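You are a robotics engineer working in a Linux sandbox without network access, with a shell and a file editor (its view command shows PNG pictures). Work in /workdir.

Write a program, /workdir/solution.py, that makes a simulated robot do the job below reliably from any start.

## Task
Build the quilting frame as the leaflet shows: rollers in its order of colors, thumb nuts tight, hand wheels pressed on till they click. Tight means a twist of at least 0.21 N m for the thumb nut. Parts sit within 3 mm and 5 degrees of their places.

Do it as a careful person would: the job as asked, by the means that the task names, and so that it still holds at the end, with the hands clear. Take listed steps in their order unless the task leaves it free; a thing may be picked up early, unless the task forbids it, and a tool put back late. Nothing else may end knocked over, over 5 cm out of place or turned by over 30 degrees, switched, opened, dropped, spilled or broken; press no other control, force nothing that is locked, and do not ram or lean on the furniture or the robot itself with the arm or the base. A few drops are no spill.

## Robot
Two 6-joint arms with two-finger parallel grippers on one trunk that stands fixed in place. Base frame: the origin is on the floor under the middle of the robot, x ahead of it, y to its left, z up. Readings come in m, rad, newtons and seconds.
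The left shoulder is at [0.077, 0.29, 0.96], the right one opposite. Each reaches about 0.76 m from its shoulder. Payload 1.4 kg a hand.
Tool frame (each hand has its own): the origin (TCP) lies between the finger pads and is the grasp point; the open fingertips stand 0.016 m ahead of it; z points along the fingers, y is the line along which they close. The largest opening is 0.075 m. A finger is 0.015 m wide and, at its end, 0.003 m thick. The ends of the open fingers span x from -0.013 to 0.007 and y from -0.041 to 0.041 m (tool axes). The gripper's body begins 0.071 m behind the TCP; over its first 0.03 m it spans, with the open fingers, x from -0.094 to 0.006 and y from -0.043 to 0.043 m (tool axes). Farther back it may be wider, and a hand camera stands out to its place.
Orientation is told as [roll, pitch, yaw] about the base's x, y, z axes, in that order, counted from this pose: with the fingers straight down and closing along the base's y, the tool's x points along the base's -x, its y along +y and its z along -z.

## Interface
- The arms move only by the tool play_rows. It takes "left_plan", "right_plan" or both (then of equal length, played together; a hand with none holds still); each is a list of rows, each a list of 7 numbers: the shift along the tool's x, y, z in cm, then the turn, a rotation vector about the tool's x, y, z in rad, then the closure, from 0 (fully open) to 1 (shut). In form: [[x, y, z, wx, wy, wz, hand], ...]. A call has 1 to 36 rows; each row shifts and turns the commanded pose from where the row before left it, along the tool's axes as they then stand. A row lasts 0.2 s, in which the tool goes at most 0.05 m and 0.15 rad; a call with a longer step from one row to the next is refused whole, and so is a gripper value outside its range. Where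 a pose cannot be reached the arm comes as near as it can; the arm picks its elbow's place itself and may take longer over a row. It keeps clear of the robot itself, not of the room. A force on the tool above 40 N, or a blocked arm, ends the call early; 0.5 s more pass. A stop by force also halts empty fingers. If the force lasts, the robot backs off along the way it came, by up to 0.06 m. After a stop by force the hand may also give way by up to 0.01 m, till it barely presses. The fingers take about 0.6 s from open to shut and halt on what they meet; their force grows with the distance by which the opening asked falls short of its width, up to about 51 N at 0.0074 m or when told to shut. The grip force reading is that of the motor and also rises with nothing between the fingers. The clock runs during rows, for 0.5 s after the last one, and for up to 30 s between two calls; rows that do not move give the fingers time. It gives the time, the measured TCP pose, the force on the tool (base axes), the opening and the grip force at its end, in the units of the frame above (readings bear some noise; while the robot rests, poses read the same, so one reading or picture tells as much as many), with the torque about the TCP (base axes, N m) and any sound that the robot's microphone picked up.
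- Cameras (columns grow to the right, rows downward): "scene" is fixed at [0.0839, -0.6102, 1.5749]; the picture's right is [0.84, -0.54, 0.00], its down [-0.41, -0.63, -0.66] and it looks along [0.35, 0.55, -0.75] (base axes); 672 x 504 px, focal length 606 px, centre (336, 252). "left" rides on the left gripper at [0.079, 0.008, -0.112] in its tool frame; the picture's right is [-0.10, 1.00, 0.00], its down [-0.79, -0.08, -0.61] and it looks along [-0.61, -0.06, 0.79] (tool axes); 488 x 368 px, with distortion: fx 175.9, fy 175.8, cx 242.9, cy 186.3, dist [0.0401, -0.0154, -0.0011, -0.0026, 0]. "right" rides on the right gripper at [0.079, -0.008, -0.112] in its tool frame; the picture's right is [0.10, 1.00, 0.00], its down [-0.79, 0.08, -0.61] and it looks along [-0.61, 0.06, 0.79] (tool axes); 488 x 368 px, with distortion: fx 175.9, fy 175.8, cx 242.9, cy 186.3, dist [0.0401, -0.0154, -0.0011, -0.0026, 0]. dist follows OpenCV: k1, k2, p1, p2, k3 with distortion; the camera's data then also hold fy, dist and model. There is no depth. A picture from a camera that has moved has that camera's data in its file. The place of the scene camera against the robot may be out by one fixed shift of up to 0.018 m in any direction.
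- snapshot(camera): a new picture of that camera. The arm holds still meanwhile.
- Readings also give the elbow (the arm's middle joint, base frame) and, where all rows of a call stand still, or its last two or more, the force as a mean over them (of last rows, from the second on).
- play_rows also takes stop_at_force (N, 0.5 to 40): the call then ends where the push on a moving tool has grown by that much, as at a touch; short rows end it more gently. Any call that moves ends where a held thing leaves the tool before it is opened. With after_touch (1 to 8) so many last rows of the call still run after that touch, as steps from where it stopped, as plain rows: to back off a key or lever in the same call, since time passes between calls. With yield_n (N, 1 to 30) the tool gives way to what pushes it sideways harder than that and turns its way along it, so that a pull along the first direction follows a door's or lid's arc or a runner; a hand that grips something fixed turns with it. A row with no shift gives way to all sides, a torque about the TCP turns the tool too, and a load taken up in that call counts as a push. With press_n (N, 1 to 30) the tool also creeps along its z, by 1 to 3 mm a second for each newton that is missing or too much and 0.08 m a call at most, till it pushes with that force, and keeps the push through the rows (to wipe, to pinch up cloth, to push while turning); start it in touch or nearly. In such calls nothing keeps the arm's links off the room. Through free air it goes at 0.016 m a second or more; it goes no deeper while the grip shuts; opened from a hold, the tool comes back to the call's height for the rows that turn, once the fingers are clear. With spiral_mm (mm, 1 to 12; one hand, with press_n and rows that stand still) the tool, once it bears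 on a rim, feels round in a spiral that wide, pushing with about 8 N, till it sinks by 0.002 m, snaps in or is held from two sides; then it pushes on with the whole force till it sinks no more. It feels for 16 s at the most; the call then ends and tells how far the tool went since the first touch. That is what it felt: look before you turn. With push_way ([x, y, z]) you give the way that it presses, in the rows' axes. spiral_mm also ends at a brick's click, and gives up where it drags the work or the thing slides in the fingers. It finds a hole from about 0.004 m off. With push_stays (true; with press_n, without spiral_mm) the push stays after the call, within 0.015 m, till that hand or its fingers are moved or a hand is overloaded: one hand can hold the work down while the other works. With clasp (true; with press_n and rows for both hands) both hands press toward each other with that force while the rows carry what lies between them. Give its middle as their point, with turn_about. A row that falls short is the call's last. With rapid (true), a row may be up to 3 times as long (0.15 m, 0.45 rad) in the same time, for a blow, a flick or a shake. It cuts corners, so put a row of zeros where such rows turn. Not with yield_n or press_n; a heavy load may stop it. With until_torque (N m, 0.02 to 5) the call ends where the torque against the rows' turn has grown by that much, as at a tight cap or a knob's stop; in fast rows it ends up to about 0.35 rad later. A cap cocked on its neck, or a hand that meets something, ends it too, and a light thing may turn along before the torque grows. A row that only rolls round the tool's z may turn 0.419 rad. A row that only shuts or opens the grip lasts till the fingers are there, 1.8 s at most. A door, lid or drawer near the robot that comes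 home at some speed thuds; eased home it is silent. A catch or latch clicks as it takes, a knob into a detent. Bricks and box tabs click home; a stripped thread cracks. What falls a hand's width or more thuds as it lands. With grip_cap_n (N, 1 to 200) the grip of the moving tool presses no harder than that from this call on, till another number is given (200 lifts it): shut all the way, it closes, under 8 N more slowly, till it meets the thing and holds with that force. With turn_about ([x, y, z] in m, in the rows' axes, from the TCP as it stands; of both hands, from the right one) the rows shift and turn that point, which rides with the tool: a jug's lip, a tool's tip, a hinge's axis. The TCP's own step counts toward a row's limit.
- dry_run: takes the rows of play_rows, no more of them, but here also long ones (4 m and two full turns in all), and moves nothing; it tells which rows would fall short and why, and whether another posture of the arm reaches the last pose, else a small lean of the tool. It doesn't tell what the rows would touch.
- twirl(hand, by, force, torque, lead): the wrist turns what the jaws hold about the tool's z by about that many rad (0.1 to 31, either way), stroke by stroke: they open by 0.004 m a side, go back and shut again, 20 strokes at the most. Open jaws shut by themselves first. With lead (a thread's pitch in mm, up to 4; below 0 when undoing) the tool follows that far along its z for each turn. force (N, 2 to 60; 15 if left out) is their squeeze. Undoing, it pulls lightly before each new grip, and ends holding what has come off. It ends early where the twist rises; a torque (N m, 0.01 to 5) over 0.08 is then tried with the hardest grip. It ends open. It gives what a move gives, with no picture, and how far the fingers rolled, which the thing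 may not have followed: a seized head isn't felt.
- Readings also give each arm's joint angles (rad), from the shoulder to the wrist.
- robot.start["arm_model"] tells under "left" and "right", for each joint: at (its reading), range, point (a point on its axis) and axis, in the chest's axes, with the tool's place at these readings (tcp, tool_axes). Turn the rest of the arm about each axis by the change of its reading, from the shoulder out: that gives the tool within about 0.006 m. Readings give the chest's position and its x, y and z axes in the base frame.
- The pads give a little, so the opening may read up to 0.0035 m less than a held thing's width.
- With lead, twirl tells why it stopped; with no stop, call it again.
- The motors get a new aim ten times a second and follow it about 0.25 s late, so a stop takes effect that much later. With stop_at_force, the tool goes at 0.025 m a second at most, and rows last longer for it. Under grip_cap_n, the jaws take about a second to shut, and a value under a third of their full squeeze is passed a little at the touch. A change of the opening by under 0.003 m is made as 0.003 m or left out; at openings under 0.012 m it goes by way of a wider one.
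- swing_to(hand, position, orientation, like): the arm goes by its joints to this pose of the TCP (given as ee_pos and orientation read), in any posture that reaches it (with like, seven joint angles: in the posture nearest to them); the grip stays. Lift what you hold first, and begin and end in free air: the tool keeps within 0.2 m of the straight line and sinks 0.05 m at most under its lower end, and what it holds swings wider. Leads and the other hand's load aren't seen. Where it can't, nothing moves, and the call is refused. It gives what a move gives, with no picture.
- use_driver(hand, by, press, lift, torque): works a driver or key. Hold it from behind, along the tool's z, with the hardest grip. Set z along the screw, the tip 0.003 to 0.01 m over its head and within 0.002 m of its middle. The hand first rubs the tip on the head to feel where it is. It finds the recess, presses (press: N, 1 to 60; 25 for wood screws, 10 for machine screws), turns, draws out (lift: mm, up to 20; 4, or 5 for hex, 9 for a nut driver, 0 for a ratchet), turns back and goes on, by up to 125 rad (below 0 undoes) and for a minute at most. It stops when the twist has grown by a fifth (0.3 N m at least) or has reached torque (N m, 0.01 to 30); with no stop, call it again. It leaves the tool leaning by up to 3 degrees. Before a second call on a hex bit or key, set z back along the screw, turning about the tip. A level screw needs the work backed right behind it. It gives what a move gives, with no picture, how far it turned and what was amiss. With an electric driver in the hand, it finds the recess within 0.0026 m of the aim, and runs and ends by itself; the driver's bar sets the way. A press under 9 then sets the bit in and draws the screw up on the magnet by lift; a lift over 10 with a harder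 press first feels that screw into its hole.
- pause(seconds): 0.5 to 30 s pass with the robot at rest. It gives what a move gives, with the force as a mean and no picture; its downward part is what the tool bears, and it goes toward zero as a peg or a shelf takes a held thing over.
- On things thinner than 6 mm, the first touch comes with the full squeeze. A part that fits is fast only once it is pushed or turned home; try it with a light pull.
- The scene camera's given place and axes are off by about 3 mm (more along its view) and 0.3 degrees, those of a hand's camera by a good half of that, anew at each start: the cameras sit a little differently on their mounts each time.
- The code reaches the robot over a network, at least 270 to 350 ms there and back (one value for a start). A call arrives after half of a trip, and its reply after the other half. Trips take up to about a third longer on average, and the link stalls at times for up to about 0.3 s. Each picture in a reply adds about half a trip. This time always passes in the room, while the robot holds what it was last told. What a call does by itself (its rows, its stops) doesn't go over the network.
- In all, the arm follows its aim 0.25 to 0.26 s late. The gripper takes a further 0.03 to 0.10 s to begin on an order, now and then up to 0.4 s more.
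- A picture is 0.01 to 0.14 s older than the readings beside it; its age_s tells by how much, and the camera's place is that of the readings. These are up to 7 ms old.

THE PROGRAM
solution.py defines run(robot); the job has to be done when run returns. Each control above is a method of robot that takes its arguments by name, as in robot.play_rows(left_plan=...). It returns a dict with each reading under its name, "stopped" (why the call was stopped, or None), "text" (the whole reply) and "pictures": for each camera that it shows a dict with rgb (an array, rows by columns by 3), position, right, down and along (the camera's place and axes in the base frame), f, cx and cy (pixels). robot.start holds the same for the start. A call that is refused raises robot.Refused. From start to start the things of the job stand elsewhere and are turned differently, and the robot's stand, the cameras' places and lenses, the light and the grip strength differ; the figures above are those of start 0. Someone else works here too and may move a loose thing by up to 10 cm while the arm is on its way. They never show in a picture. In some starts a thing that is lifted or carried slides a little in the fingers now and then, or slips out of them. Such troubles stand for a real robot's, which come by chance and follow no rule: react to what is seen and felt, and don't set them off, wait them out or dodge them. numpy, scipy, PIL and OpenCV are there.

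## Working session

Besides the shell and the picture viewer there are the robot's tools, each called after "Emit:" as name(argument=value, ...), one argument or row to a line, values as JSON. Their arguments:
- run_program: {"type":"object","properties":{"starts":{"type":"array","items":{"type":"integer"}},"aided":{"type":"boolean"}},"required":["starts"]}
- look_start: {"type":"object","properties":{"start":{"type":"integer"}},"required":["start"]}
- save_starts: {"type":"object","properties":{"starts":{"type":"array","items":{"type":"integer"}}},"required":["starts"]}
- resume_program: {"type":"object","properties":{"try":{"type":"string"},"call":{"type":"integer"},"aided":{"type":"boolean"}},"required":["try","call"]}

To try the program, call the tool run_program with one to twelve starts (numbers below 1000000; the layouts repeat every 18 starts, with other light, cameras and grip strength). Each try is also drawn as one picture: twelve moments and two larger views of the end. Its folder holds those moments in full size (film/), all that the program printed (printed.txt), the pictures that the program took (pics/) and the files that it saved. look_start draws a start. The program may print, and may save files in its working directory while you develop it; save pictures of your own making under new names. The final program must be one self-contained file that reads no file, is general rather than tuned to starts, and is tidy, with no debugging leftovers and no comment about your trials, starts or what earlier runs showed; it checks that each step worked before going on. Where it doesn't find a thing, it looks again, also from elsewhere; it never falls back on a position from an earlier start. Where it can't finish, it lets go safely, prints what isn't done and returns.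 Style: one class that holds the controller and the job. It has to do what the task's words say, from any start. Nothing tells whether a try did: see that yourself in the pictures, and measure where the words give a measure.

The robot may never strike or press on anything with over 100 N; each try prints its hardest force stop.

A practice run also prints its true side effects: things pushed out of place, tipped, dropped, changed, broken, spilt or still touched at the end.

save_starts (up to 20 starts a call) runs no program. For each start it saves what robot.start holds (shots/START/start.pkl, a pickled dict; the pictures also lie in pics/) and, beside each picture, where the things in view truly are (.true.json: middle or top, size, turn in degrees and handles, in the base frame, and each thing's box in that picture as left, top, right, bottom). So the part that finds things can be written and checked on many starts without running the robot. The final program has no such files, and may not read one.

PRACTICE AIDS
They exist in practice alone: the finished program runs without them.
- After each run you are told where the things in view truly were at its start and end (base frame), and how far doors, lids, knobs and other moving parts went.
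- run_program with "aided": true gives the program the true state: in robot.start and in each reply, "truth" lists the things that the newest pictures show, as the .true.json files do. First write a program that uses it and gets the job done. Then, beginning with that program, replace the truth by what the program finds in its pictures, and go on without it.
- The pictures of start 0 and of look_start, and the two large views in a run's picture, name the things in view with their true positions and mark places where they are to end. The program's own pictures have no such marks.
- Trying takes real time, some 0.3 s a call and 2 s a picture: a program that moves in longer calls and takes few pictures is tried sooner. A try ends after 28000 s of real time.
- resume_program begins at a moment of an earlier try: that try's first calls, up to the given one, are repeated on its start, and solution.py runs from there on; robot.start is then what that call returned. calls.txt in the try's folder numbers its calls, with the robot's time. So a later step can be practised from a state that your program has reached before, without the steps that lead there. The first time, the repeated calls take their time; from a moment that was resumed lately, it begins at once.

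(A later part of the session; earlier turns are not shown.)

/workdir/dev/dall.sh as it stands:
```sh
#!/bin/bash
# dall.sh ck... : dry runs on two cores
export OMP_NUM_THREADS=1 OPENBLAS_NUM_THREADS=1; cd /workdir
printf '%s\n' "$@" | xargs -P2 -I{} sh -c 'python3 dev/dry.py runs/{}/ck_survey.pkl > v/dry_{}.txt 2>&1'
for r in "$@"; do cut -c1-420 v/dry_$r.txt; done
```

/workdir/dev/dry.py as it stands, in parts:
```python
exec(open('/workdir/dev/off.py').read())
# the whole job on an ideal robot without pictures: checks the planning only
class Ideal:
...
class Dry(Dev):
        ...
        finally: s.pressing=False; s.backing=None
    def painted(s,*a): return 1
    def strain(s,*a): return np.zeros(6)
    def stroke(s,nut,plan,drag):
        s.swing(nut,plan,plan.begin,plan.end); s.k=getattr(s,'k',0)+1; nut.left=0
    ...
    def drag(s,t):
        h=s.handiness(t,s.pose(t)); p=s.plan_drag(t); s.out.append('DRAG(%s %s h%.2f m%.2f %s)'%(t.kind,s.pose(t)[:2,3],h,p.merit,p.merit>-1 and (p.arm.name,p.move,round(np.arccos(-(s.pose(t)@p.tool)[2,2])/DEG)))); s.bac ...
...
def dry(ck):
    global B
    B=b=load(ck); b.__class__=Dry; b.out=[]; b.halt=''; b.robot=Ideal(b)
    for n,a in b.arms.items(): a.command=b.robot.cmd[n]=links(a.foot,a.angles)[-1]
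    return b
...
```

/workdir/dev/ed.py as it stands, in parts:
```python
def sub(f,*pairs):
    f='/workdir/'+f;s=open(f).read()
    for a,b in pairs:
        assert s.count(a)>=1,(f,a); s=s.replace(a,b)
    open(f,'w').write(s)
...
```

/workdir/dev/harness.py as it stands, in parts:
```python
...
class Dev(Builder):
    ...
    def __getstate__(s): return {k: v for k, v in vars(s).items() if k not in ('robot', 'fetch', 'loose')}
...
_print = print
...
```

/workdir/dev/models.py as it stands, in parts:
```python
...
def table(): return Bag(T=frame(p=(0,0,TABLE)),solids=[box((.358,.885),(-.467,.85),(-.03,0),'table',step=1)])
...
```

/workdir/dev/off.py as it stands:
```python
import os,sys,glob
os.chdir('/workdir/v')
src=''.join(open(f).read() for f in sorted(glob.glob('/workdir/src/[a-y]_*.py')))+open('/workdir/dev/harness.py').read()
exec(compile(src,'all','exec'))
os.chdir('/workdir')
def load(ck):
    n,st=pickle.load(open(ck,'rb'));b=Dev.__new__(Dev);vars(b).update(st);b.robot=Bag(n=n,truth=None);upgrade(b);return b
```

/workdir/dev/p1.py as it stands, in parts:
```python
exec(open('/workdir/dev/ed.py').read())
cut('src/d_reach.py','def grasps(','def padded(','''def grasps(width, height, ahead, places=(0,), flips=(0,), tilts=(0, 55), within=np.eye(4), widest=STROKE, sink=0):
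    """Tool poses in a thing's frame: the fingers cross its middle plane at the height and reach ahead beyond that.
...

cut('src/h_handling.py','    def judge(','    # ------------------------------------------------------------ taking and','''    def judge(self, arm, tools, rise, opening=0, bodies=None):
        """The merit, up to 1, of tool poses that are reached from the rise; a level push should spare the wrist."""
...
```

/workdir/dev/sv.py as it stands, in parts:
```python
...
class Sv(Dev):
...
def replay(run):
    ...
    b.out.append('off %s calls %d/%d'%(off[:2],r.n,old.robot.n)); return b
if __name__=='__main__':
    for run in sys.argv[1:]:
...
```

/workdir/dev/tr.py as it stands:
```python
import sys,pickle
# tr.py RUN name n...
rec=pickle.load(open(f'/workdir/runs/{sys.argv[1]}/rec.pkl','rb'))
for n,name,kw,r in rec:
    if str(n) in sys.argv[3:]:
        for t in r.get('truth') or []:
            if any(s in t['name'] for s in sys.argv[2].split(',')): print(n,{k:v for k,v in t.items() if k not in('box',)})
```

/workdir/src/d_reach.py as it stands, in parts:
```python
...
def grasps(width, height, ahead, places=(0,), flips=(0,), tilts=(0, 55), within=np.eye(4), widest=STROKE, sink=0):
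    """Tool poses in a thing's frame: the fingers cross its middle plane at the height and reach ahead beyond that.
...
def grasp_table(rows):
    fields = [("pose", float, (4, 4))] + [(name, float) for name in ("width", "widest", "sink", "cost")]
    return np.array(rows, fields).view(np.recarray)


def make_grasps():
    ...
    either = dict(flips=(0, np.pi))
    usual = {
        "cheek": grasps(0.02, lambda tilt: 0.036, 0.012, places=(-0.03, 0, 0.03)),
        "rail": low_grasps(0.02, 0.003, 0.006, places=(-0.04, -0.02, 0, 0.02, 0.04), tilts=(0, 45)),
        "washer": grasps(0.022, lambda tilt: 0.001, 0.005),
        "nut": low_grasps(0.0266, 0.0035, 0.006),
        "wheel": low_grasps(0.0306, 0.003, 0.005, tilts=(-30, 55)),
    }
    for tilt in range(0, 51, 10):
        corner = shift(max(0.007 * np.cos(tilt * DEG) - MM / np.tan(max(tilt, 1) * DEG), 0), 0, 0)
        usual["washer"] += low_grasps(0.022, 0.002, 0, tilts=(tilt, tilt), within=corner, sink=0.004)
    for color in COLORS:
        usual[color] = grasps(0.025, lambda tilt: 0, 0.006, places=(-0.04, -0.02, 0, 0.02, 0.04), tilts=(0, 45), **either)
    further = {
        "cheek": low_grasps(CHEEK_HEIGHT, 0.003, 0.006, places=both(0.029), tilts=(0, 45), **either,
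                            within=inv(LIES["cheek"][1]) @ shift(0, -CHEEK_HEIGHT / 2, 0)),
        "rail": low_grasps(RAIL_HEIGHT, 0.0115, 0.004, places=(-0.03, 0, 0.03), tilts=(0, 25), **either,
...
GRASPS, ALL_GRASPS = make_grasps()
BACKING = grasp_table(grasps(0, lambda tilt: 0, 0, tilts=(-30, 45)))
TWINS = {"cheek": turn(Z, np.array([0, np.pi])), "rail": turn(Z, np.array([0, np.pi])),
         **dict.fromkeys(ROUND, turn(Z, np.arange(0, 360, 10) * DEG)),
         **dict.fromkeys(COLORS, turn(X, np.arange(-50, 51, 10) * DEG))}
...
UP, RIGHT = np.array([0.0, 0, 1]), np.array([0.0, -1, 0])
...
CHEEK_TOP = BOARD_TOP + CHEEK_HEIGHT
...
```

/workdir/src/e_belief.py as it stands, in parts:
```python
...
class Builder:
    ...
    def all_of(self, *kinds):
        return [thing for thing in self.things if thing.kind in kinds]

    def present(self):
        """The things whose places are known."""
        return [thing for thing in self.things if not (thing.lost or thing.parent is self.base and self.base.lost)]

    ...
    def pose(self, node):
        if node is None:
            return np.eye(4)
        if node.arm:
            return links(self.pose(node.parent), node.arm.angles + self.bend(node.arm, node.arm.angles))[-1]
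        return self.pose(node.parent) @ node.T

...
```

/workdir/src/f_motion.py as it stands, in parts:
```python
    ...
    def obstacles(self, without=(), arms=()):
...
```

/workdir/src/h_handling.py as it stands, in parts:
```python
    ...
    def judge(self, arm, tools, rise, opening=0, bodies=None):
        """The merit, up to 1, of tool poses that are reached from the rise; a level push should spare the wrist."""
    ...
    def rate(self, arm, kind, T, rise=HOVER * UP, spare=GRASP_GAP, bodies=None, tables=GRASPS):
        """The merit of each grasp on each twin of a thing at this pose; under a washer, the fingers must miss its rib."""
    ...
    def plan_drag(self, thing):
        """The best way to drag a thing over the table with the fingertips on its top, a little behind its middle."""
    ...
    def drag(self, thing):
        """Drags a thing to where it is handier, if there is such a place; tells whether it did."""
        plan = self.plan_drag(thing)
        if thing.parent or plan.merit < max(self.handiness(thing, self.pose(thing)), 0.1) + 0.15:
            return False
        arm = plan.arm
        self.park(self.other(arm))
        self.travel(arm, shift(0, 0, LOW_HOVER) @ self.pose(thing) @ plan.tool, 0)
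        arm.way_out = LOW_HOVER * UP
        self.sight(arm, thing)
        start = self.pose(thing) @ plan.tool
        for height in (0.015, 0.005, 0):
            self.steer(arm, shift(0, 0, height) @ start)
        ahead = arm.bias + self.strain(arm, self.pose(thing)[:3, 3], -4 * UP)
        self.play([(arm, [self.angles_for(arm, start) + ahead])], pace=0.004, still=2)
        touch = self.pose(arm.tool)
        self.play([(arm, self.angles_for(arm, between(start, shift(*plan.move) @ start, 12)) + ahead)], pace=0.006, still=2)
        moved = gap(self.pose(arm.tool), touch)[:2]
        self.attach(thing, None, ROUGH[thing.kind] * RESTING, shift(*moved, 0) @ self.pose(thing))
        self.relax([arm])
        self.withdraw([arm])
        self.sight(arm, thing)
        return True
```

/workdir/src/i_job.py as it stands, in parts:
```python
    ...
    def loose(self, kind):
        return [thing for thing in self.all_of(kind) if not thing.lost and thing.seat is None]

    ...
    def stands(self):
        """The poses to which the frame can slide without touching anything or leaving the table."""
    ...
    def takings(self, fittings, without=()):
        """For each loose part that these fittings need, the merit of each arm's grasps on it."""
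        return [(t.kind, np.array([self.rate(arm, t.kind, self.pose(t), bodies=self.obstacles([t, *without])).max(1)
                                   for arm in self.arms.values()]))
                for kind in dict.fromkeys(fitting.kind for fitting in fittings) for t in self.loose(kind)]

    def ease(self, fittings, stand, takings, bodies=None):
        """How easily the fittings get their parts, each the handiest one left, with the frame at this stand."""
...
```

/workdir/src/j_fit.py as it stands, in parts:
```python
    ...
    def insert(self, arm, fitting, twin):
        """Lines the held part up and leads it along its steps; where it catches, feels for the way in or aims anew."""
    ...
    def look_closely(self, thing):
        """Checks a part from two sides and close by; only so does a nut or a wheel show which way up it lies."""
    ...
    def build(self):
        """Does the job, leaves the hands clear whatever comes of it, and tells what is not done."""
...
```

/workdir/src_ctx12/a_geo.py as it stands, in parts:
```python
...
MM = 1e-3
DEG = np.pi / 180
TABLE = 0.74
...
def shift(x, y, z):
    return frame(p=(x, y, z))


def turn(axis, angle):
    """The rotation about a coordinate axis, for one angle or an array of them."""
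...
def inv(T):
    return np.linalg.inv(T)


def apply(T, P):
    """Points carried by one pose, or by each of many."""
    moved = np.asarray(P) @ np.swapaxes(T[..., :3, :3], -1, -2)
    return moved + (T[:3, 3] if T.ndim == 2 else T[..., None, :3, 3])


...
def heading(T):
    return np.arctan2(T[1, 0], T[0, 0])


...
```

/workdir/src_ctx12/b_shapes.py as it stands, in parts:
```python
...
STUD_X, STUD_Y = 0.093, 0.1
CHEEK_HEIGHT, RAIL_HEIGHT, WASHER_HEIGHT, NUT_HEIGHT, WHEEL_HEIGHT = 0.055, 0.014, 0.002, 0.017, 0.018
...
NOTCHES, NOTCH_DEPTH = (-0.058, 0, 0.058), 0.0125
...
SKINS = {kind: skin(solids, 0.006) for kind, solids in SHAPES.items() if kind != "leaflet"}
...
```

```bash
cd /workdir && export OMP_NUM_THREADS=1 OPENBLAS_NUM_THREADS=1; (timeout 570 python3 dev/sv.py 029_start83 023_start1 028_start61 028_start63 029_start72 029_start73 029_start74 029_start75 > v/a0.txt 2>&1 & timeout 570 python3 dev/sv.py 029_start76 029_start77 029_start78 029_start79 029_start80 029_start81 029_start82 028_start66 027_start51 027_start52 027_start53 024_start13 024_start14 > v/a1.txt 2>&1; wait); cat v/a0.txt v/a1.txt | sed 's/array//g' | cut -c1-250
```

```text
029_start83 T(248 -44.8 0.359) T(255 -44.2 0.363) off [ 0.003 -0.002] calls 15/43 21s
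023_start1 T(170 0.0 0.363) T(383 0.0 0.367) off [ 0.01  -0.008] calls 16/16 21s
028_start61 T(290 0.0 0.347) T(279 -0.5 0.361) T(299 0.0 0.363) RANOUT ('washer', ([0., 0.]), 0.667, True) off [0.004 0.006] calls 47/46 50s
028_start63 T(435 0.0 0.351) T(296 -0.5 0.357) off [-0.004  0.002] calls 16/46 30s
029_start72 T(142 0.0 0.359) T(401 0.0 0.363) off [0.001 0.007] calls 16/16 25s
029_start73 T(146 0.0 0.371) T(351 0.0 0.371) off [ 0.009 -0.004] calls 16/16 24s
029_start74 T(133 -0.8 0.363) T(335 0.0 0.359) off [-0. -0.] calls 16/16 25s
029_start75 T(138 -1.0 0.371) T(284 -0.8 0.365) T(369 0.0 0.367) off [0.008 0.001] calls 33/33 46s
029_start76 T(265 -1.5 0.349) T(221 0.0 0.359) off [-0.001 -0.   ] calls 16/33 22s
029_start77 T(185 -0.5 0.365) T(355 -0.5 0.365) off [0.005 0.003] calls 16/16 24s
029_start78 T(109 0.0 0.359) T(401 0.0 0.359) RANOUT ('wheel', ([0., 0.]), 0.574, True) off [-0.001 -0.002] calls 17/16 25s
029_start79 T(150 -0.5 0.353) T(348 -0.5 0.363) off [ 0.004 -0.009] calls 16/16 28s
029_start80 T(159 -0.8 0.363) T(360 -0.8 0.359) off [ 0.    -0.001] calls 16/16 25s
029_start81 T(273 -0.8 0.349) T(290 0.0 0.355) off [-0. -0.] calls 16/16 23s
029_start82 T(262 0.0 0.355) T(256 0.0 0.363) off [ 0.004 -0.003] calls 16/16 22s
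028_start66 T(308 -0.5 0.361) T(317 -0.5 0.361) off [ 0.002 -0.005] calls 16/16 21s
027_start51 T(215 0.0 0.355) T(357 0.0 0.359) off [-0.001  0.007] calls 16/16 20s
027_start52 T(132 -3.5 0.357) T(312 0.0 0.359) off [-0.004  0.001] calls 16/16 24s
027_start53 T(300 0.0 0.359) T(254 0.0 0.363) off [0.002 0.002] calls 16/16 18s
024_start13 T(131 -3.5 0.361) T(328 0.0 0.363) off [ 0.002 -0.001] calls 16/16 18s
024_start14 T(184 -0.5 0.361) T(409 0.0 0.371) off [ 0.013 -0.004] calls 16/16 20s
```

```bash
cd /workdir && cat > dev/q37.py <<'EOF'
exec(open('/workdir/dev/sv.py').read().split("if __name__")[0])
def find(s,things,*a,**k):
    Builder.find(s,things,*a,**k)
    if things[0].kind==sys.argv[2]: _print([(o.T[:2,3],'%.2f/%.2f/%.0f'%(o.match,o.merit,o.shown)) for o in s.offers[:6]], [t.T[:3,3] for t in s.all_of('strip')])
Sv.find=find
b=replay(sys.argv[1]); _print(b.out)
EOF
export OMP_NUM_THREADS=1 OPENBLAS_NUM_THREADS=1; (python3 dev/q37.py 029_start78 wheel > v/a0.txt 2>&1 & python3 dev/q37.py 028_start61 washer > v/a1.txt 2>&1; wait); cat v/a0.txt v/a1.txt | sed 's/array//g' | cut -c1-450; python3 dev/tr.py 028_start61 washer,strip 1 2>&1 | cut -c1-600 | head; python3 dev/tr.py 029_start78 wheel 1 16 | cut -c1-600
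```

```text
[(([0.543, 0.337]), '0.67/0.99/91'), (([0.758, 0.215]), '0.40/0.72/59'), (([0.461, 0.34 ]), '0.38/0.70/52')] [([0.522, 0.42 , 0.74 ])]
['T(109 0.0 0.359)', 'T(401 0.0 0.359)', 'RANOUT', ('wheel', ([0., 0.]), 0.574, True), 'off [-0.001 -0.002] calls 17/16']
[(([0.531, 0.408]), '0.70/1.01/62'), (([0.584, 0.412]), '0.61/0.91/61'), (([0.638, 0.416]), '0.60/0.87/46'), (([0.531, 0.408]), '0.71/0.81/63'), (([0.584, 0.412]), '0.62/0.72/59'), (([0.638, 0.416]), '0.58/0.68/47')] [([0.611, 0.414, 0.74 ])]
[(([0.53 , 0.407]), '0.65/0.75/52'), (([0.639, 0.416]), '0.55/0.65/45'), (([0.531, 0.407]), '0.54/0.65/44'), (([0.696, 0.42 ]), '0.32/0.57/41'), (([0.585, 0.411]), '0.45/0.55/42'), (([0.692, 0.419]), '0.32/0.42/39')] [([0.611, 0.414, 0.74 ])]
['T(290 0.0 0.347)', 'T(279 -0.5 0.361)', 'T(299 0.0 0.363)', 'RANOUT', ('washer', ([0., 0.]), 0.667, True), 'off [0.004 0.006] calls 47/46']
1 {'name': 'washer', 'centre': [0.525, 0.401, 0.756], 'size': [0.022, 0.022, 0.002], 'yaw': 4.0, 'tilt': 0, 'foot_top_z': [0.755, 0.757]}
1 {'name': 'washer', 'centre': [0.579, 0.405, 0.756], 'size': [0.022, 0.022, 0.002], 'yaw': 4.0, 'tilt': 0, 'foot_top_z': [0.755, 0.757]}
1 {'name': 'washer', 'centre': [0.633, 0.409, 0.756], 'size': [0.022, 0.022, 0.002], 'yaw': 4.0, 'tilt': 0, 'foot_top_z': [0.755, 0.757]}
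1 {'name': 'washer', 'centre': [0.687, 0.413, 0.756], 'size': [0.022, 0.022, 0.002], 'yaw': 4.0, 'tilt': 0, 'foot_top_z': [0.755, 0.757]}
1 {'name': 'hand wheel', 'centre': [0.465, 0.34, 0.749], 'size': [0.032, 0.032, 0.018], 'yaw': -3.0, 'tilt': 0, 'foot_top_z': [0.74, 0.758]}
1 {'name': 'hand wheel', 'centre': [0.545, 0.336, 0.749], 'size': [0.032, 0.032, 0.018], 'yaw': -3.0, 'tilt': 0, 'foot_top_z': [0.74, 0.758]}
1 {'name': 'hand wheel', 'centre': [0.759, 0.214, 0.749], 'size': [0.032, 0.032, 0.018], 'yaw': 10.0, 'tilt': 0, 'foot_top_z': [0.74, 0.758]}
16 {'name': 'hand wheel', 'centre': [0.465, 0.34, 0.749], 'size': [0.032, 0.032, 0.018], 'yaw': -3.0, 'tilt': 0, 'foot_top_z': [0.74, 0.758]}
16 {'name': 'hand wheel', 'centre': [0.545, 0.336, 0.749], 'size': [0.032, 0.032, 0.018], 'yaw': -3.0, 'tilt': 0, 'foot_top_z': [0.74, 0.758]}
16 {'name': 'hand wheel', 'centre': [0.759, 0.214, 0.749], 'size': [0.032, 0.032, 0.018], 'yaw': 10.0, 'tilt': 0, 'foot_top_z': [0.74, 0.758]}
```

```bash
cd /workdir && echo "028_start54 028_start55 028_start56 028_start57 028_start58 028_start59 028_start60 027_start43 028_start62 027_start45 028_start64 029_start83 028_start66 024_start13 024_start14 027_start51 027_start52 027_start53" > dev/layouts.txt; grep -n "DRAG\|SLIDE\|TAKE\|PRINT\|CHECKPOINT" runs/029_start83/log.txt | cut -c1-200 | head -50; cat > dev/q38.py <<'EOF'
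exec(open('/workdir/dev/off.py').read())
b=load('runs/029_start83/ck_k5.pkl')
_print([ (t.kind,t.T[:3,3],round(heading(t.T)/DEG)) for t in b.all_of('strip','washer','cradle','wheel','nut','base')])
GRASPS['washer']=ALL_GRASPS['washer']=grasp_table(grasps(0.022, lambda tilt: 0.001, 0.005,tilts=(0,85))+[tuple(r) for r in GRASPS['washer'][12:]])
for t in b.loose('washer'):
  for arm in b.arms.values():
    m=b.rate(arm,'washer',b.pose(t),bodies=b.obstacles([t])); m0=b.rate(arm,'washer',b.pose(t))
    if m0.max()>0: _print(t.T[:3,3],arm.name,'\n ',m.max(1).round(2),'\n ',m0.max(1).round(2))
EOF
python3 dev/q38.py
```

```text
142:[43 t=159 w=346] CHECKPOINT survey
144:[43 t=159 w=346] TAKE cheek [ 0.272 -0.528  0.74 ] right merit 0.78 [-0.  0. 40.] w 20 tilt 0
182:[75 t=261 w=436] CHECKPOINT k1
184:[75 t=261 w=436] TAKE cheek [ 0.2   -0.538  0.74 ] right merit 0.79 [-0.  0. 40.] w 20 tilt 0
222:[107 t=329 w=507] CHECKPOINT k2
223:[107 t=329 w=536] SLIDE (array([ 0.381, -0.395]), -48) [0.97]
226:[107 t=329 w=540] TAKE orange [ 0.509 -0.265  0.76 ] right merit 0.98 [-0.  0. 10.] w 25 tilt 0
262:[137 t=401 w=601] CHECKPOINT k3
264:[137 t=401 w=602] TAKE white [ 0.585 -0.194  0.76 ] right merit 0.97 [-1.736  0.     9.848] w 25 tilt 14
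300:[167 t=464 w=656] CHECKPOINT k4
302:[167 t=464 w=657] TAKE blue [ 0.547 -0.229  0.76 ] right merit 0.98 [-0.  0. 10.] w 25 tilt 10
338:[197 t=526 w=707] CHECKPOINT k5
339:[197 t=526 w=707] DRAG washer [ 0.727 -0.089  0.755]
340:[197 t=526 w=707] CHECKPOINT drag197
347:PRINT Mishap: the washer is no longer in its place.
349:[209 t=557 w=730] CHECKPOINT lost209
369:[242 t=651 w=830] CHECKPOINT lost242
394:[285 t=798 w=977] SLIDE (array([ 0.381, -0.395]), -48) [-0.61]
397:[285 t=798 w=977] TAKE rail [ 0.09  -0.608  0.74 ] right merit 0.84 [20.  0. 19.] w 20 tilt 0
434:[317 t=897 w=1044] CHECKPOINT k6
436:[317 t=897 w=1044] TAKE rail [ 0.16  -0.588  0.74 ] right merit 0.83 [20.  0. 19.] w 20 tilt 0
473:[348 t=957 w=1095] CHECKPOINT k7
475:[348 t=957 w=1096] TAKE washer [ 0.647 -0.016  0.755] right merit 1.00 [-8.596  0.    17.647] w 22 tilt 50
477:PRINT Mishap: the washer is no longer in its place.
478:[351 t=968 w=1101] CHECKPOINT lost351
498:[384 t=1062 w=1190] CHECKPOINT lost384
518:[417 t=1176 w=1283] CHECKPOINT lost417
539:[450 t=1288 w=1373] TAKE washer [ 0.687 -0.052  0.755] right merit 0.98 [-8.596  0.    17.647] w 22 tilt 50
541:PRINT Mishap: the washer is no longer in its place.
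542:[452 t=1309 w=1381] CHECKPOINT lost452
562:[485 t=1400 w=1463] CHECKPOINT lost485
582:[518 t=1513 w=1557] CHECKPOINT lost518
602:[551 t=1626 w=1658] CHECKPOINT lost551
623:PRINT Mishap: no washer is to be found.
624:[584 t=1740 w=1754] CHECKPOINT lost584
644:[617 t=1853 w=1850] CHECKPOINT lost617
664:[650 t=1968 w=1946] CHECKPOINT lost650
684:[683 t=2083 w=2045] CHECKPOINT lost683
705:PRINT Mishap: no washer is to be found.
706:[716 t=2198 w=2148] CHECKPOINT lost716
726:[749 t=2313 w=2245] CHECKPOINT lost749
746:[782 t=2423 w=2339] CHECKPOINT lost782
766:[815 t=2533 w=2433] CHECKPOINT lost815
788:PRINT Mishap: no washer is to be found.
789:[850 t=2659 w=2531] CHECKPOINT lost850
809:[883 t=2765 w=2621] CHECKPOINT lost883
829:[916 t=2876 w=2708] CHECKPOINT lost916
849:[949 t=2985 w=2815] CHECKPOINT lost949
870:PRINT Mishap: no washer is to be found.
871:[982 t=3105 w=2917] CHECKPOINT lost982
[('base', array([ 0.381, -0.396,  0.74 ]), -48), ('cradle', array([ 0.548, -0.228,  0.74 ]), -47), ('strip', array([ 0.666, -0.034,  0.74 ]), -42), ('wheel', array([ 0.572, -0.081,  0.74 ]), -45), ('wheel', array([ 0.752, -0.231,  0.74 ]), -45), ('wheel', array([ 0.707, -0.29 ,  0.74 ]), -44), ('nut', array([ 0.275, -0.785,  0.74 ]), -45), ('nut', array([ 0.265, -0.708,  0.74 ]), -45), ('nut', array([ 0.027, -0.616,  0.74 ]), -45), ('nut', array([ 0.052, -0.67 ,  0.74 ]), -45), ('washer', array([ 0.647, -0.016,  0.755]), -45), ('washer', array([ 0.687, -0.052,  0.755]), -45), ('washer', array([ 0.727, -0.089,  0.755]), -45), ('washer', array([0., 0., 0.]), 0)]
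[ 0.647 -0.016  0.755] left 
  [ -0.54  -0.54  -0.54  -0.54  -0.54  -0.54  -0.54  -0.54  -0.54   0.3    0.63   0.59  -1.06  -3.16  -5.22  -7.23  -9.16 -11.01  -0.54  -0.54  -0.54  -0.54  -0.54   0.96] 
  [ -0.54  -0.54  -0.54  -0.54  -0.54  -0.54  -0.54  -0.54  -0.54   0.56   1.     1.    -1.06  -3.16  -5.22  -7.23  -9.16 -11.01  -0.54  -0.54  -0.54  -0.54  -0.54   1.  ]
[ 0.647 -0.016  0.755] right 
  [ -0.54  -0.54  -0.54  -0.54  -0.54  -0.54  -0.54  -0.54  -0.2    0.34   0.61   0.31  -1.06  -3.16  -5.22  -7.23  -9.16 -11.01  -0.54  -0.54  -0.54  -0.54   0.17   1.  ] 
  [ -0.54  -0.54  -0.54  -0.54  -0.54  -0.54  -0.54  -0.54   0.37   1.     1.     1.    -1.06  -3.16  -5.22  -7.23  -9.16 -11.01  -0.54  -0.54  -0.54  -0.54   0.17   1.  ]
[ 0.687 -0.052  0.755] right 
  [ -0.54  -0.54  -0.54  -0.54  -0.54  -0.54  -0.54  -0.54  -0.54  -0.39   0.4    0.38  -1.06  -3.16  -5.22  -7.23  -9.16 -11.01  -0.54  -0.54  -0.54  -0.54  -0.54   0.94] 
  [ -0.54  -0.54  -0.54  -0.54  -0.54  -0.54  -0.54  -0.54  -0.54   0.2    1.     1.    -1.06  -3.16  -5.22  -7.23  -9.16 -11.01  -0.54  -0.54  -0.54  -0.54  -0.54   1.  ]
[ 0.727 -0.089  0.755] right 
  [ -0.54  -0.54  -0.54  -0.54  -0.54  -0.54  -0.54  -0.54  -0.55  -0.55  -0.55   0.09  -1.06  -3.16  -5.22  -7.23  -9.16 -11.01  -0.54  -0.54  -0.54  -0.54  -0.55  -0.55] 
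  [ -0.54  -0.54  -0.54  -0.54  -0.54  -0.54  -0.54  -0.54  -0.55  -0.55  -0.55   0.89  -1.06  -3.16  -5.22  -7.23  -9.16 -11.01  -0.54  -0.54  -0.54  -0.54  -0.55  -0.55]
```

```bash
cd /workdir && cat > dev/q38.py <<'EOF'
exec(open('/workdir/dev/off.py').read())
b=load('runs/029_start83/ck_k5.pkl')
rows=[]
for tilt in (50,53,55,57,59):
    corner = shift(max(0.007 * np.cos(tilt * DEG) - MM / np.tan(max(tilt, 1) * DEG), 0), 0, 0)
    rows += grasps(0.022, lambda t: 0.002+0.007*abs(np.sin(t)), 0, tilts=(tilt, tilt), within=corner, sink=0.004)
for tilt in (53,55,56,57,58):
    rows += grasps(0.022, lambda tilt: 0.001, 0.005,tilts=(tilt,tilt))
GRASPS['washer']=ALL_GRASPS['washer']=grasp_table(rows)
for t in b.loose('washer')[1:]:
  for arm in b.arms.values():
    m=b.rate(arm,'washer',b.pose(t),bodies=b.obstacles([t])); m0=b.rate(arm,'washer',b.pose(t))
    if m0.max()>0: _print(t.T[:3,3],arm.name,'\n ',m.max(1).round(2),m.argmax(1),'\n ',m0.max(1).round(2))
t=b.loose('washer')[2]; arm=b.arms['right']
m0=b.rate(arm,'washer',b.pose(t)); _print(m0[6].round(2)); _print(m0[2].round(2))
for o in b.present():
    if o is t: continue
    m=b.rate(arm,'washer',b.pose(t),bodies=b.obstacles([t,o])); 
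    if m[6].max()>.2: _print(o.kind,m.max(1).round(2))
EOF
python3 dev/q38.py
```

```text
[ 0.687 -0.052  0.755] left 
  [-0.54 -0.54 -0.54 -0.17  0.45 -0.54 -0.54 -0.54 -0.2  -0.21] [2 2 2 2 2 2 2 2 2 2] 
  [-0.54 -0.54 -0.54 -0.17  0.45 -0.54 -0.54 -0.54 -0.2  -0.21]
[ 0.687 -0.052  0.755] right 
  [ 0.94  1.    1.    1.    0.73  0.44  0.38  0.56  0.2  -0.21] [6 5 5 5 5 4 3 3 3 7] 
  [ 1.    1.    1.    1.    0.73  1.    1.    0.64  0.22 -0.21]
[ 0.727 -0.089  0.755] right 
  [-0.55  0.5   0.88  0.88  0.02 -0.28  0.09 -0.46 -0.2  -0.21] [6 6 6 6 6 8 4 7 9 6] 
  [-0.55  0.5   0.88  1.    0.73  0.53  0.89  0.64  0.22 -0.21]
[-0.59 -0.57 -0.56 -0.56  0.09  0.71  0.89  0.81  0.42 -0.55 -0.56 -0.56 -0.57 -0.59 -0.6  -0.89 -2.25 -3.32 -4.11 -4.68 -5.1  -5.42 -6.08 -6.69 -7.28 -7.66 -7.06 -6.43 -5.73 -4.94 -4.37 -3.67 -2.72
 -1.48 -0.62 -0.6 ]
[-0.59 -0.57 -0.56 -0.56  0.05  0.69  0.88  0.8   0.4  -0.55 -0.56 -0.56 -0.57 -0.59 -0.6  -0.99 -2.34 -3.4  -4.19 -4.76 -5.18 -5.47 -6.08 -6.69 -7.28 -7.66 -7.06 -6.43 -5.73 -4.96 -4.45 -3.75 -2.81
 -1.58 -0.62 -0.6 ]
strip [-0.55  0.5   0.88  0.88  0.02  0.53  0.36 -0.07 -0.2  -0.21]
```

```bash
cd /workdir && cat > /tmp/e1.py <<'EOF'
import sys; sys.path.insert(0,'dev')
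from ed import *
sub('src/d_reach.py',('for tilt in range(0, 51, 10):','for tilt in (0, 10, 20, 30, 40, 50, 55):'))
sub('src/h_handling.py',('''        """Drags a thing to where it is handier, if there is such a place; tells whether it did."""
        plan = self.plan_drag(thing)
        if thing.parent or plan.merit <''','''        """Drags a thing that lies on the bare table to where it is handier, if there is such a place; tells whether it did."""
        plan, raised = self.plan_drag(thing), apply(self.pose(thing), SKINS[thing.kind])[:, 2].min() > TABLE + 0.006
        if raised or plan.merit <'''))
sub('dev/dry.py',("    def painted(s,*a): return 1\n","    def painted(s,*a): return 1\n    def look_closely(s,t): return []\n"))
EOF
python3 /tmp/e1.py; cat > dev/q39.py <<'EOF'
exec(open('/workdir/dev/sv.py').read().split("if __name__")[0])
b=replay('029_start83'); os.makedirs('runs/x83',exist_ok=True)
st=b.__getstate__(); st['reply']={k:v for k,v in b.reply.items() if k!='pictures'}; st.pop('out'); st.pop('offers',0)
pickle.dump((16,st),open('runs/x83/ck_survey.pkl','wb'))
EOF
python3 dev/q39.py; sed -i 's/029_start83/x83/' dev/layouts.txt; time dev/dall.sh $(cat dev/layouts.txt | cut -d' ' -f5-12)
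```

```text
runs/028_start58/ck_survey.pkl calls 604 t 1754 cpu 70
   ch:r0.36/55 ch:r0.79/20 
   SL(0.52,-0.03,-18 m0.33) or:l0.82/18 wh:l0.90/15 bl:l0.37/18 
   SL(0.51,-0.01,-9 m0.57) ra:r0.85/45 ra:r0.85/5 wa:l1.00/40 wa:l0.93/55 wa:l1.00/25 wa:l0.83/35 DRAG(nut [ 0.777 -0.419] h-0.55 m0.97 ('right', array([-0.061,  0.035,  0.   ]), 70)) 
   SL(0.48,0.01,0 m1.10) nu:r1.00/50 l120/40 nu:r1.00/20 l220/0 
   SL(0.48,-0.11,0 m1.24) nu:r1.00/20 r140/35 nu:r1.00/50 r230/0 
   SL(0.54,-0.01,-7 m0.40) wh:l0.79/30 S(0.41,-0.19) wh:r0.89/15 back+ wh:l0.79/30 S(0.41,-0.19) wh:r0.89/15 back+ wh:l0.84/50 S(0.45,-0.25) wh:r0.80/25 back+ [The quilting frame is built.]
runs/028_start59/ck_survey.pkl calls 599 t 1741 cpu 66
   ch:r0.78/50 ch:r0.79/20 
   SL(0.53,-0.03,-18 m0.72) or:l0.92/10 wh:l0.91/5 bl:l0.88/11 
   SL(0.50,-0.03,-9 m0.57) ra:r0.85/40 ra:r0.85/10 wa:l0.81/35 wa:l0.99/55 wa:l1.00/5 wa:l0.99/25 
   SL(0.50,-0.01,9 m1.08) nu:r1.00/45 l120/40 nu:r1.00/20 l230/0 
   SL(0.51,-0.11,-18 m1.49) nu:r1.00/15 r150/20 nu:r1.00/50 r230/0 
   SL(0.56,-0.00,1 m0.39) wh:l0.95/30 S(0.41,-0.00) wh:r0.86/20 back+ wh:l0.95/25 S(0.41,-0.00) wh:r0.86/20 back+ wh:l0.85/45 S(0.41,0.06) wh:r0.80/25 back+ [The quilting frame is built.]
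runs/028_start60/ck_survey.pkl calls 608 t 1773 cpu 61
   ch:r0.78/55 ch:r0.79/25 
   SL(0.50,-0.03,-18 m0.46) or:l0.53/20 wh:l0.68/20 bl:l0.70/20 
   SL(0.49,-0.03,-9 m0.60) ra:r0.82/45 ra:r0.85/15 wa:l0.82/35 wa:l0.68/55 wa:l1.00/0 wa:l0.99/20 DRAG(nut [ 0.746 -0.343] h-0.54 m1.00 ('right', array([-0.07,  0.  ,  0.  ]), 60)) 
   SL(0.49,-0.01,9 m1.08) nu:r0.65/50 l120/40 nu:r1.00/45 l220/0 
   SL(0.50,-0.13,-18 m1.13) nu:r1.00/20 r130/35 nu:r1.00/0 r230/0 DRAG(wheel [0.755 0.201] h-0.32 m0.84 ('left', array([-0.035,  0.061,  0.   ]), 55)) 
   SL(0.53,-0.03,-3 m0.39) wh:l0.95/30 S(0.40,0.17) wh:r0.69/35 back+ wh:l0.97/30 S(0.40,0.17) wh:r0.69/35 back+ wh:l0.86/50 S(0.40,0.17) wh:r0.69/35 back+ [The quilting frame is built.]
runs/027_start43/ck_survey.pkl calls 575 t 1681 cpu 65
   ch:r0.78/50 ch:r0.79/20 
   SL(0.51,-0.04,-18 m0.50) or:l0.66/14 wh:l0.80/14 bl:l0.88/14 
   SL(0.51,-0.04,-18 m0.63) ra:r0.86/45 ra:r0.85/0 wa:l0.72/45 wa:l0.68/55 wa:l1.00/5 wa:l1.00/20 
   SL(0.51,-0.04,18 m1.02) nu:r0.99/40 l120/40 nu:r1.00/5 l220/0 
   SL(0.51,-0.12,-18 m1.48) nu:r1.00/25 r150/20 nu:r1.00/40 r230/0 
   SL(0.56,-0.02,2 m0.38) wh:l0.93/25 S(0.40,-0.06) wh:r0.82/25 back+ wh:l0.85/25 S(0.40,-0.06) wh:r0.81/25 back+ wh:l0.93/25 S(0.40,-0.06) wh:r0.81/25 back+ [The quilting frame is built.]
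runs/028_start62/ck_survey.pkl calls 590 t 1709 cpu 63
   ch:r0.78/55 ch:r0.79/20 
   SL(0.51,-0.00,-18 m0.72) or:l0.92/14 wh:l0.91/10 bl:l0.88/10 
   SL(0.50,-0.00,-9 m0.61) ra:r0.86/45 ra:r0.85/5 wa:l0.82/35 wa:l0.69/50 wa:l1.00/15 wa:l0.99/20 
   SL(0.50,-0.01,9 m1.08) nu:r1.00/50 l120/40 nu:r1.00/30 l230/0 
   SL(0.51,-0.10,-24 m1.60) nu:r1.00/50 r160/15 nu:r1.00/15 r230/0 
   SL(0.54,-0.00,-2 m0.39) wh:l0.75/35 S(0.40,-0.19) wh:r0.87/20 back+ wh:l0.75/35 S(0.40,-0.19) wh:r0.86/20 back+ wh:l0.76/50 S(0.44,-0.25) wh:r0.80/25 back+ [The quilting frame is built.]
runs/027_start45/ck_survey.pkl calls 596 t 1728 cpu 65
   ch:r0.78/50 ch:r0.79/20 
   SL(0.51,-0.01,-24 m0.69) or:l0.92/25 wh:l0.91/20 bl:l0.88/20 
   SL(0.51,-0.01,-9 m0.56) ra:r0.85/45 ra:r0.85/30 wa:l1.00/40 wa:l0.68/55 wa:l1.00/5 wa:l0.99/20 
   SL(0.48,0.01,0 m1.10) nu:r1.00/50 l120/40 nu:r1.00/20 l220/0 
   SL(0.51,-0.11,-24 m1.63) nu:r1.00/15 r160/15 nu:r1.00/0 r230/0 
   SL(0.54,-0.01,-1 m0.39) wh:l0.93/25 S(0.41,0.18) wh:r0.75/30 back+ wh:l0.86/30 S(0.41,0.18) wh:r0.75/30 back+ wh:l0.94/20 S(0.41,0.18) wh:r0.75/30 back+ [The quilting frame is built.]
runs/028_start64/ck_survey.pkl calls 598 t 1728 cpu 65
   ch:r0.78/50 ch:r0.79/15 
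   SL(0.53,-0.03,-18 m0.70) or:l0.89/14 wh:l0.91/5 bl:l0.88/11 
   SL(0.50,-0.01,-9 m0.61) ra:r0.86/40 ra:r0.86/5 wa:l0.90/30 wa:l0.69/50 wa:l1.00/5 wa:l0.99/15 
   SL(0.50,-0.01,9 m1.21) nu:r1.00/45 l120/35 nu:r1.00/50 l230/0 
   SL(0.51,-0.11,-18 m1.62) nu:r1.00/15 r160/15 nu:r1.00/0 r230/0 
   SL(0.54,-0.01,-2 m0.39) wh:l0.77/35 S(0.40,-0.19) wh:r0.87/20 back+ wh:l0.77/35 S(0.40,-0.19) wh:r0.87/20 back+ wh:l0.80/50 S(0.45,-0.25) wh:r0.80/25 back+ [The quilting frame is built.]
runs/x83/ck_survey.pkl calls 461 t 1318 cpu 42
   ch:r0.78/0 ch:r0.79/0 
   SL(0.55,-0.02,-3 m0.97) or:r0.98/0 wh:r0.97/14 bl:r0.98/10 
   SL(0.55,-0.02,-3 m0.42) ra:r0.85/0 ra:r0.85/0 wa:r1.00/55 wa:r1.00/50 wa:r0.89/55 wa:r0.57/40 
   SL(0.55,-0.02,-3 m1.99) nu:r1.00/10 r220/5 nu:r1.00/0 r230/0 
   SL(0.55,-0.02,-3 m2.00) nu:r1.00/0 r220/0 nu:r1.00/20 r230/0 DRAG(wheel [ 0.754 -0.231] h-0.17 m0.91 ('right', array([-0.061,  0.035,  0.   ]), 50)) 
   SL(0.55,-0.02,-3 m0.62) wh:r0.82/25 back- wh:r0.73/40 back- wh:r0.67/45 back+ [The quilting frame is built.]
real	4m20.863s
user	8m1.086s
sys	0m21.566s
```

```bash
cd /workdir && cat > dev/q40.py <<'EOF'
exec(open('/workdir/dev/dry.py').read().split("if __name__")[0])
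b=dry('runs/x83/ck_survey.pkl'); last=b.stages.pop(); b.build(); b.stages.append(last)
b.drag([t for t in b.loose('wheel') if t.T[0,3]>.74][0])
st=b.__getstate__(); st.pop('out'); pickle.dump((1,st),open('v/l11_wheels.pkl','wb'))
EOF
python3 dev/q40.py; cat > dev/q41.py <<'EOF'
exec(open('/workdir/dev/off.py').read())
b=load('v/l11_wheels.pkl'); arm=b.arms['left']; now=b.base.T
_print([(t.kind,(inv(b.table.T)@b.pose(t))[:2,3],round(heading(inv(b.table.T)@b.pose(t))/DEG)) for t in b.all_of('base','cradle','wheel','strip')])
def backing(x):
    face = shift(x, STUD_Y + 0.01, CHEEK_TOP + RAIL_HEIGHT / 2) @ turn(X, -90 * DEG)
    poses = (face @ TWINS["wheel"] @ BACKING.pose[:, None]).reshape(-1, 4, 4)
    base = b.pose(b.base)
    return b.judge(arm, base @ shift(0, 0.008, 0) @ poses, base[:3, :3] @ RIGHT * -0.03, 0, b.obstacles()).max()
res=[]
for T in list(b.stands()):
    b.base.T=T; P=inv(b.table.T)@T; m=[backing(x) for x in NOTCHES]
    res.append((min(m),P[:2,3],round(heading(P)/DEG),np.round(m,2),T))
res.sort(key=lambda r:-r[0]); _print(len(res))
for r in res[:25]:
    b.base.T=r[4]; _print(*r[1:4],'%.2f'%b.ease(b.stages[-1],r[4],b.takings(b.stages[-1]),b.obstacles()))
EOF
python3 dev/q41.py
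```

```text
[('base', array([ 0.55 , -0.016]), -3), ('cradle', array([0.553, 0.22 ]), -2), ('strip', array([0.502, 0.441]), 2), ('wheel', array([0.468, 0.343]), 0), ('wheel', array([0.633, 0.343]), -1), ('wheel', array([0.709, 0.287]), -1)]
83
[ 0.52  -0.036] 26 [0.94 0.94 0.81] 0.53
[ 0.52  -0.056] 26 [0.94 0.94 0.81] 0.52
[ 0.52  -0.086] 26 [0.94 0.94 0.79] 0.46
[ 0.52  -0.036] 18 [0.93 0.87 0.65] 0.54
[ 0.52  -0.056] 18 [0.93 0.84 0.61] 0.54
[ 0.52  -0.086] 18 [0.93 0.82 0.58] 0.53
[ 0.52  -0.116] 18 [0.69 0.72 0.54] 0.48
[ 0.52  -0.116] 26 [0.51 0.7  0.73] 0.41
[ 0.505 -0.036] 9 [0.92 0.75 0.5 ] 0.57
[ 0.505 -0.016] 9 [0.92 0.75 0.5 ] 0.60
[ 0.505 -0.056] 9 [0.92 0.75 0.5 ] 0.55
[ 0.52  -0.016] 9 [0.87 0.7  0.4 ] 0.60
[ 0.505 -0.086] 9 [0.93 0.73 0.38] 0.54
[ 0.52  -0.036] 9 [0.87 0.7  0.33] 0.59
[ 0.52  -0.056] 9 [0.87 0.7  0.23] 0.56
[ 0.505 -0.116] 9 [0.85 0.69 0.07] 0.53
[ 0.49  -0.016] 0 [0.8  0.64 0.01] 0.61
[0.49  0.004] 0 [0.8  0.62 0.  ] 0.62
[ 0.52  -0.086] 9 [ 0.87  0.67 -0.02] 0.54
[ 0.49  -0.036] 0 [ 0.8   0.64 -0.05] 0.60
[ 0.49  -0.056] 0 [ 0.8   0.64 -0.17] 0.61
[ 0.52  -0.116] 9 [ 0.77  0.62 -0.48] 0.54
[ 0.49  -0.086] 0 [ 0.81  0.61 -0.49] 0.58
[ 0.535 -0.016] 9 [ 0.81  0.65 -0.49] 0.60
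[ 0.535 -0.036] 9 [ 0.81  0.65 -0.69] 0.59
```

```bash
cd /workdir && time dev/dall.sh $(cat dev/layouts.txt | cut -d' ' -f1-4,13-18)
```

```text
runs/028_start54/ck_survey.pkl calls 576 t 1672 cpu 66
   ch:r0.78/50 ch:r0.79/25 
   SL(0.52,-0.04,-18 m0.35) or:l0.53/18 wh:l0.68/15 bl:l0.65/22 
   SL(0.48,-0.02,0 m0.58) ra:r0.86/35 ra:r0.86/5 wa:l0.90/30 wa:l1.00/50 wa:l1.00/15 wa:l0.77/35 
   SL(0.48,-0.02,0 m1.17) nu:r1.00/50 l110/40 nu:r1.00/40 l230/0 
   SL(0.52,-0.12,-24 m1.35) nu:r1.00/20 r140/25 nu:r1.00/0 r230/0 
   SL(0.55,-0.02,5 m0.38) wh:l0.83/30 S(0.41,-0.18) wh:r0.80/25 back+ wh:l0.83/30 S(0.41,-0.18) wh:r0.81/25 back+ wh:l0.85/45 S(0.41,-0.18) wh:r0.80/25 back+ [The quilting frame is built.]
runs/028_start55/ck_survey.pkl calls 593 t 1716 cpu 74
   ch:r0.78/55 ch:r0.79/20 
   SL(0.52,-0.03,-18 m0.55) or:l0.68/14 wh:l0.81/10 bl:l0.88/14 
   SL(0.51,-0.03,-9 m0.54) ra:r0.86/45 ra:r0.85/15 wa:l1.00/50 wa:l1.00/55 wa:l1.00/20 wa:l0.86/30 
   SL(0.49,-0.01,9 m1.14) nu:r1.00/50 l120/35 nu:r1.00/15 l230/0 
   SL(0.47,-0.08,-0 m1.03) nu:r1.00/25 r130/35 nu:r0.52/55 r220/0 
   SL(0.53,-0.01,-3 m0.39) wh:l0.94/25 S(0.40,0.18) wh:r0.75/30 back+ wh:l0.86/40 S(0.40,0.18) wh:r0.75/30 back+ wh:l0.94/20 S(0.40,0.18) wh:r0.73/30 back+ [The quilting frame is built.]
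runs/028_start56/ck_survey.pkl calls 598 t 1744 cpu 57
   ch:r0.78/55 ch:r0.79/25 
   SL(0.53,-0.04,-18 m0.55) or:l0.79/11 wh:l0.80/15 bl:l0.83/22 
   SL(0.50,-0.02,-9 m0.60) ra:r0.86/45 ra:r0.86/15 wa:l0.82/35 wa:l1.00/50 wa:l1.00/25 wa:l0.99/20 
   SL(0.50,-0.02,9 m1.15) nu:r1.00/50 l120/40 nu:r1.00/15 l230/0 
   SL(0.51,-0.12,-18 m1.30) nu:r1.00/20 r150/35 nu:r1.00/45 r230/0 
   SL(0.56,-0.01,-2 m0.39) wh:l0.96/30 S(0.41,0.13) wh:r0.88/20 back+ wh:l0.97/25 S(0.41,0.13) wh:r0.88/20 back+ wh:l0.85/50 S(0.41,0.13) wh:r0.87/20 back+ [The quilting frame is built.]
runs/028_start57/ck_survey.pkl calls 584 t 1689 cpu 50
   ch:r0.78/55 ch:r0.79/20 
   SL(0.53,-0.03,-24 m0.67) or:l0.92/20 wh:l0.90/20 bl:l0.88/20 
   SL(0.51,-0.01,-9 m0.59) ra:r0.86/45 ra:r0.85/5 wa:l0.83/35 wa:l0.69/50 wa:l1.00/0 wa:l0.95/20 
   SL(0.53,-0.01,26 m1.23) nu:r1.00/45 l130/30 nu:r1.00/5 l230/0 
   SL(0.53,-0.06,-24 m1.69) nu:r1.00/50 r160/10 nu:r1.00/45 r230/0 
   SL(0.56,0.01,1 m0.40) wh:r0.54/45 back+ wh:l0.85/35 S(0.45,-0.19) wh:r0.87/20 back+ wh:l0.85/35 S(0.45,-0.19) wh:r0.81/25 back+ [The quilting frame is built.]
runs/028_start66/ck_survey.pkl calls 589 t 1716 cpu 89
   ch:r0.78/55 ch:r0.79/25 
   SL(0.53,-0.02,-18 m0.71) or:l0.92/10 wh:l0.91/10 bl:l0.88/10 
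   SL(0.50,-0.02,-9 m0.60) ra:r0.85/45 ra:r0.85/15 wa:l0.91/30 wa:l1.00/50 wa:l1.00/0 wa:l0.99/20 
   SL(0.52,-0.02,18 m1.19) nu:r1.00/50 l140/40 nu:r1.00/15 l230/0 
   SL(0.52,-0.10,-24 m1.46) nu:r1.00/15 r150/20 nu:r1.00/0 r220/0 
   SL(0.56,0.01,1 m0.39) wh:l0.96/30 S(0.41,0.05) wh:r0.83/20 back+ wh:l0.94/20 S(0.41,0.05) wh:r0.81/20 back+ wh:l0.86/30 S(0.41,0.05) wh:r0.80/25 back+ [The quilting frame is built.]
runs/024_start13/ck_survey.pkl calls 593 t 1711 cpu 73
   ch:r0.78/55 ch:r0.79/15 
   SL(0.52,-0.00,-18 m0.73) or:l0.90/14 wh:l0.90/10 bl:l0.88/14 
   SL(0.51,-0.01,-9 m0.59) ra:r0.85/45 ra:r0.85/10 wa:l1.00/50 wa:l1.00/50 wa:l1.00/25 wa:l0.93/30 
   SL(0.52,-0.03,26 m1.16) nu:r1.00/45 l130/35 nu:r1.00/10 l220/0 
   SL(0.52,-0.08,-24 m1.39) nu:r1.00/35 r150/25 nu:r1.00/45 r220/0 
   SL(0.54,-0.00,-4 m0.39) wh:l0.83/35 S(0.41,-0.19) wh:r0.89/15 back+ wh:l0.83/35 S(0.41,-0.19) wh:r0.88/15 back+ wh:l0.83/35 S(0.41,-0.19) wh:r0.80/25 back+ [The quilting frame is built.]
runs/024_start14/ck_survey.pkl calls 606 t 1773 cpu 83
   ch:r0.77/15 S(0.41,-0.07) ch:l0.79/25 ch:r0.79/30 
   SL(0.53,-0.03,-24 m0.69) or:l0.93/14 wh:l0.91/10 bl:l0.89/10 
   SL(0.50,-0.03,-9 m0.59) ra:r0.86/45 ra:r0.86/5 wa:l1.00/55 wa:l1.00/50 wa:l1.00/20 wa:l0.91/30 
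   SL(0.50,-0.01,9 m1.22) nu:r1.00/50 l140/40 nu:r1.00/20 l230/0 
   SL(0.51,-0.11,-18 m1.21) nu:r1.00/30 r130/30 nu:r1.00/15 r220/0 
   SL(0.57,-0.01,1 m0.39) wh:l0.93/30 S(0.41,0.05) wh:r0.86/20 back+ wh:l0.97/30 S(0.41,0.05) wh:r0.86/20 back+ wh:l0.96/25 S(0.41,0.05) wh:r0.86/20 back+ [The quilting frame is built.]
runs/027_start51/ck_survey.pkl calls 597 t 1737 cpu 78
   ch:r0.78/50 ch:r0.79/25 
   SL(0.51,-0.01,-18 m0.24) or:l0.50/22 wh:l0.70/18 bl:l0.39/18 
   SL(0.50,0.01,-9 m0.56) ra:r0.84/45 ra:r0.85/5 wa:l0.79/35 wa:l0.69/55 wa:l0.99/20 wa:l0.70/45 
   SL(0.48,0.01,0 m0.97) nu:r1.00/45 l100/40 nu:r1.00/20 l220/0 
   SL(0.52,-0.09,-18 m1.59) nu:r1.00/30 r160/25 nu:r1.00/40 r230/0 
   SL(0.56,0.01,4 m0.39) wh:l0.95/30 S(0.41,-0.01) wh:r0.86/20 back+ wh:l0.96/25 S(0.41,-0.01) wh:r0.84/20 back+ wh:l0.86/35 S(0.41,-0.01) wh:r0.81/25 back+ [The quilting frame is built.]
runs/027_start52/ck_survey.pkl calls 599 t 1735 cpu 72
   ch:r0.78/50 ch:r0.79/20 
   SL(0.52,-0.01,-18 m0.58) or:l0.78/22 wh:l0.90/20 bl:l0.85/18 
   SL(0.51,-0.01,-9 m0.58) ra:r0.86/45 ra:r0.85/0 wa:l1.00/40 wa:l1.00/55 wa:l1.00/25 wa:l0.92/30 
   SL(0.48,0.01,0 m1.10) nu:r1.00/45 l120/40 nu:r1.00/20 l220/0 
   SL(0.51,-0.11,-18 m1.49) nu:r1.00/15 r150/20 nu:r1.00/50 r230/0 
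   SL(0.55,-0.01,-1 m0.39) wh:l0.83/35 S(0.41,-0.18) wh:r0.86/20 back+ wh:l0.83/35 S(0.41,-0.18) wh:r0.83/20 back+ wh:l0.83/35 S(0.41,-0.18) wh:r0.81/25 back+ [The quilting frame is built.]
runs/027_start53/ck_survey.pkl calls 592 t 1719 cpu 83
   ch:r0.78/55 ch:r0.79/20 
   SL(0.51,-0.01,-18 m0.59) or:l0.79/22 wh:l0.91/15 bl:l0.88/18 
   SL(0.51,-0.01,-9 m0.32) ra:r0.85/45 ra:r0.85/0 wa:l1.00/40 wa:l0.68/55 wa:l0.99/5 wa:l0.55/30 
   SL(0.48,0.01,0 m1.10) nu:r1.00/45 l120/40 nu:r1.00/20 l220/0 
   SL(0.51,-0.08,-18 m1.56) nu:r1.00/15 r160/20 nu:r0.69/50 r230/0 
   SL(0.55,-0.00,-4 m0.39) wh:l0.94/25 S(0.40,-0.00) wh:r0.89/15 back+ wh:l0.96/25 S(0.40,0.06) wh:r0.87/15 back+ wh:l0.86/30 S(0.40,0.12) wh:r0.81/25 back+ [The quilting frame is built.]
real	6m21.702s
user	11m40.257s
sys	0m32.298s
```

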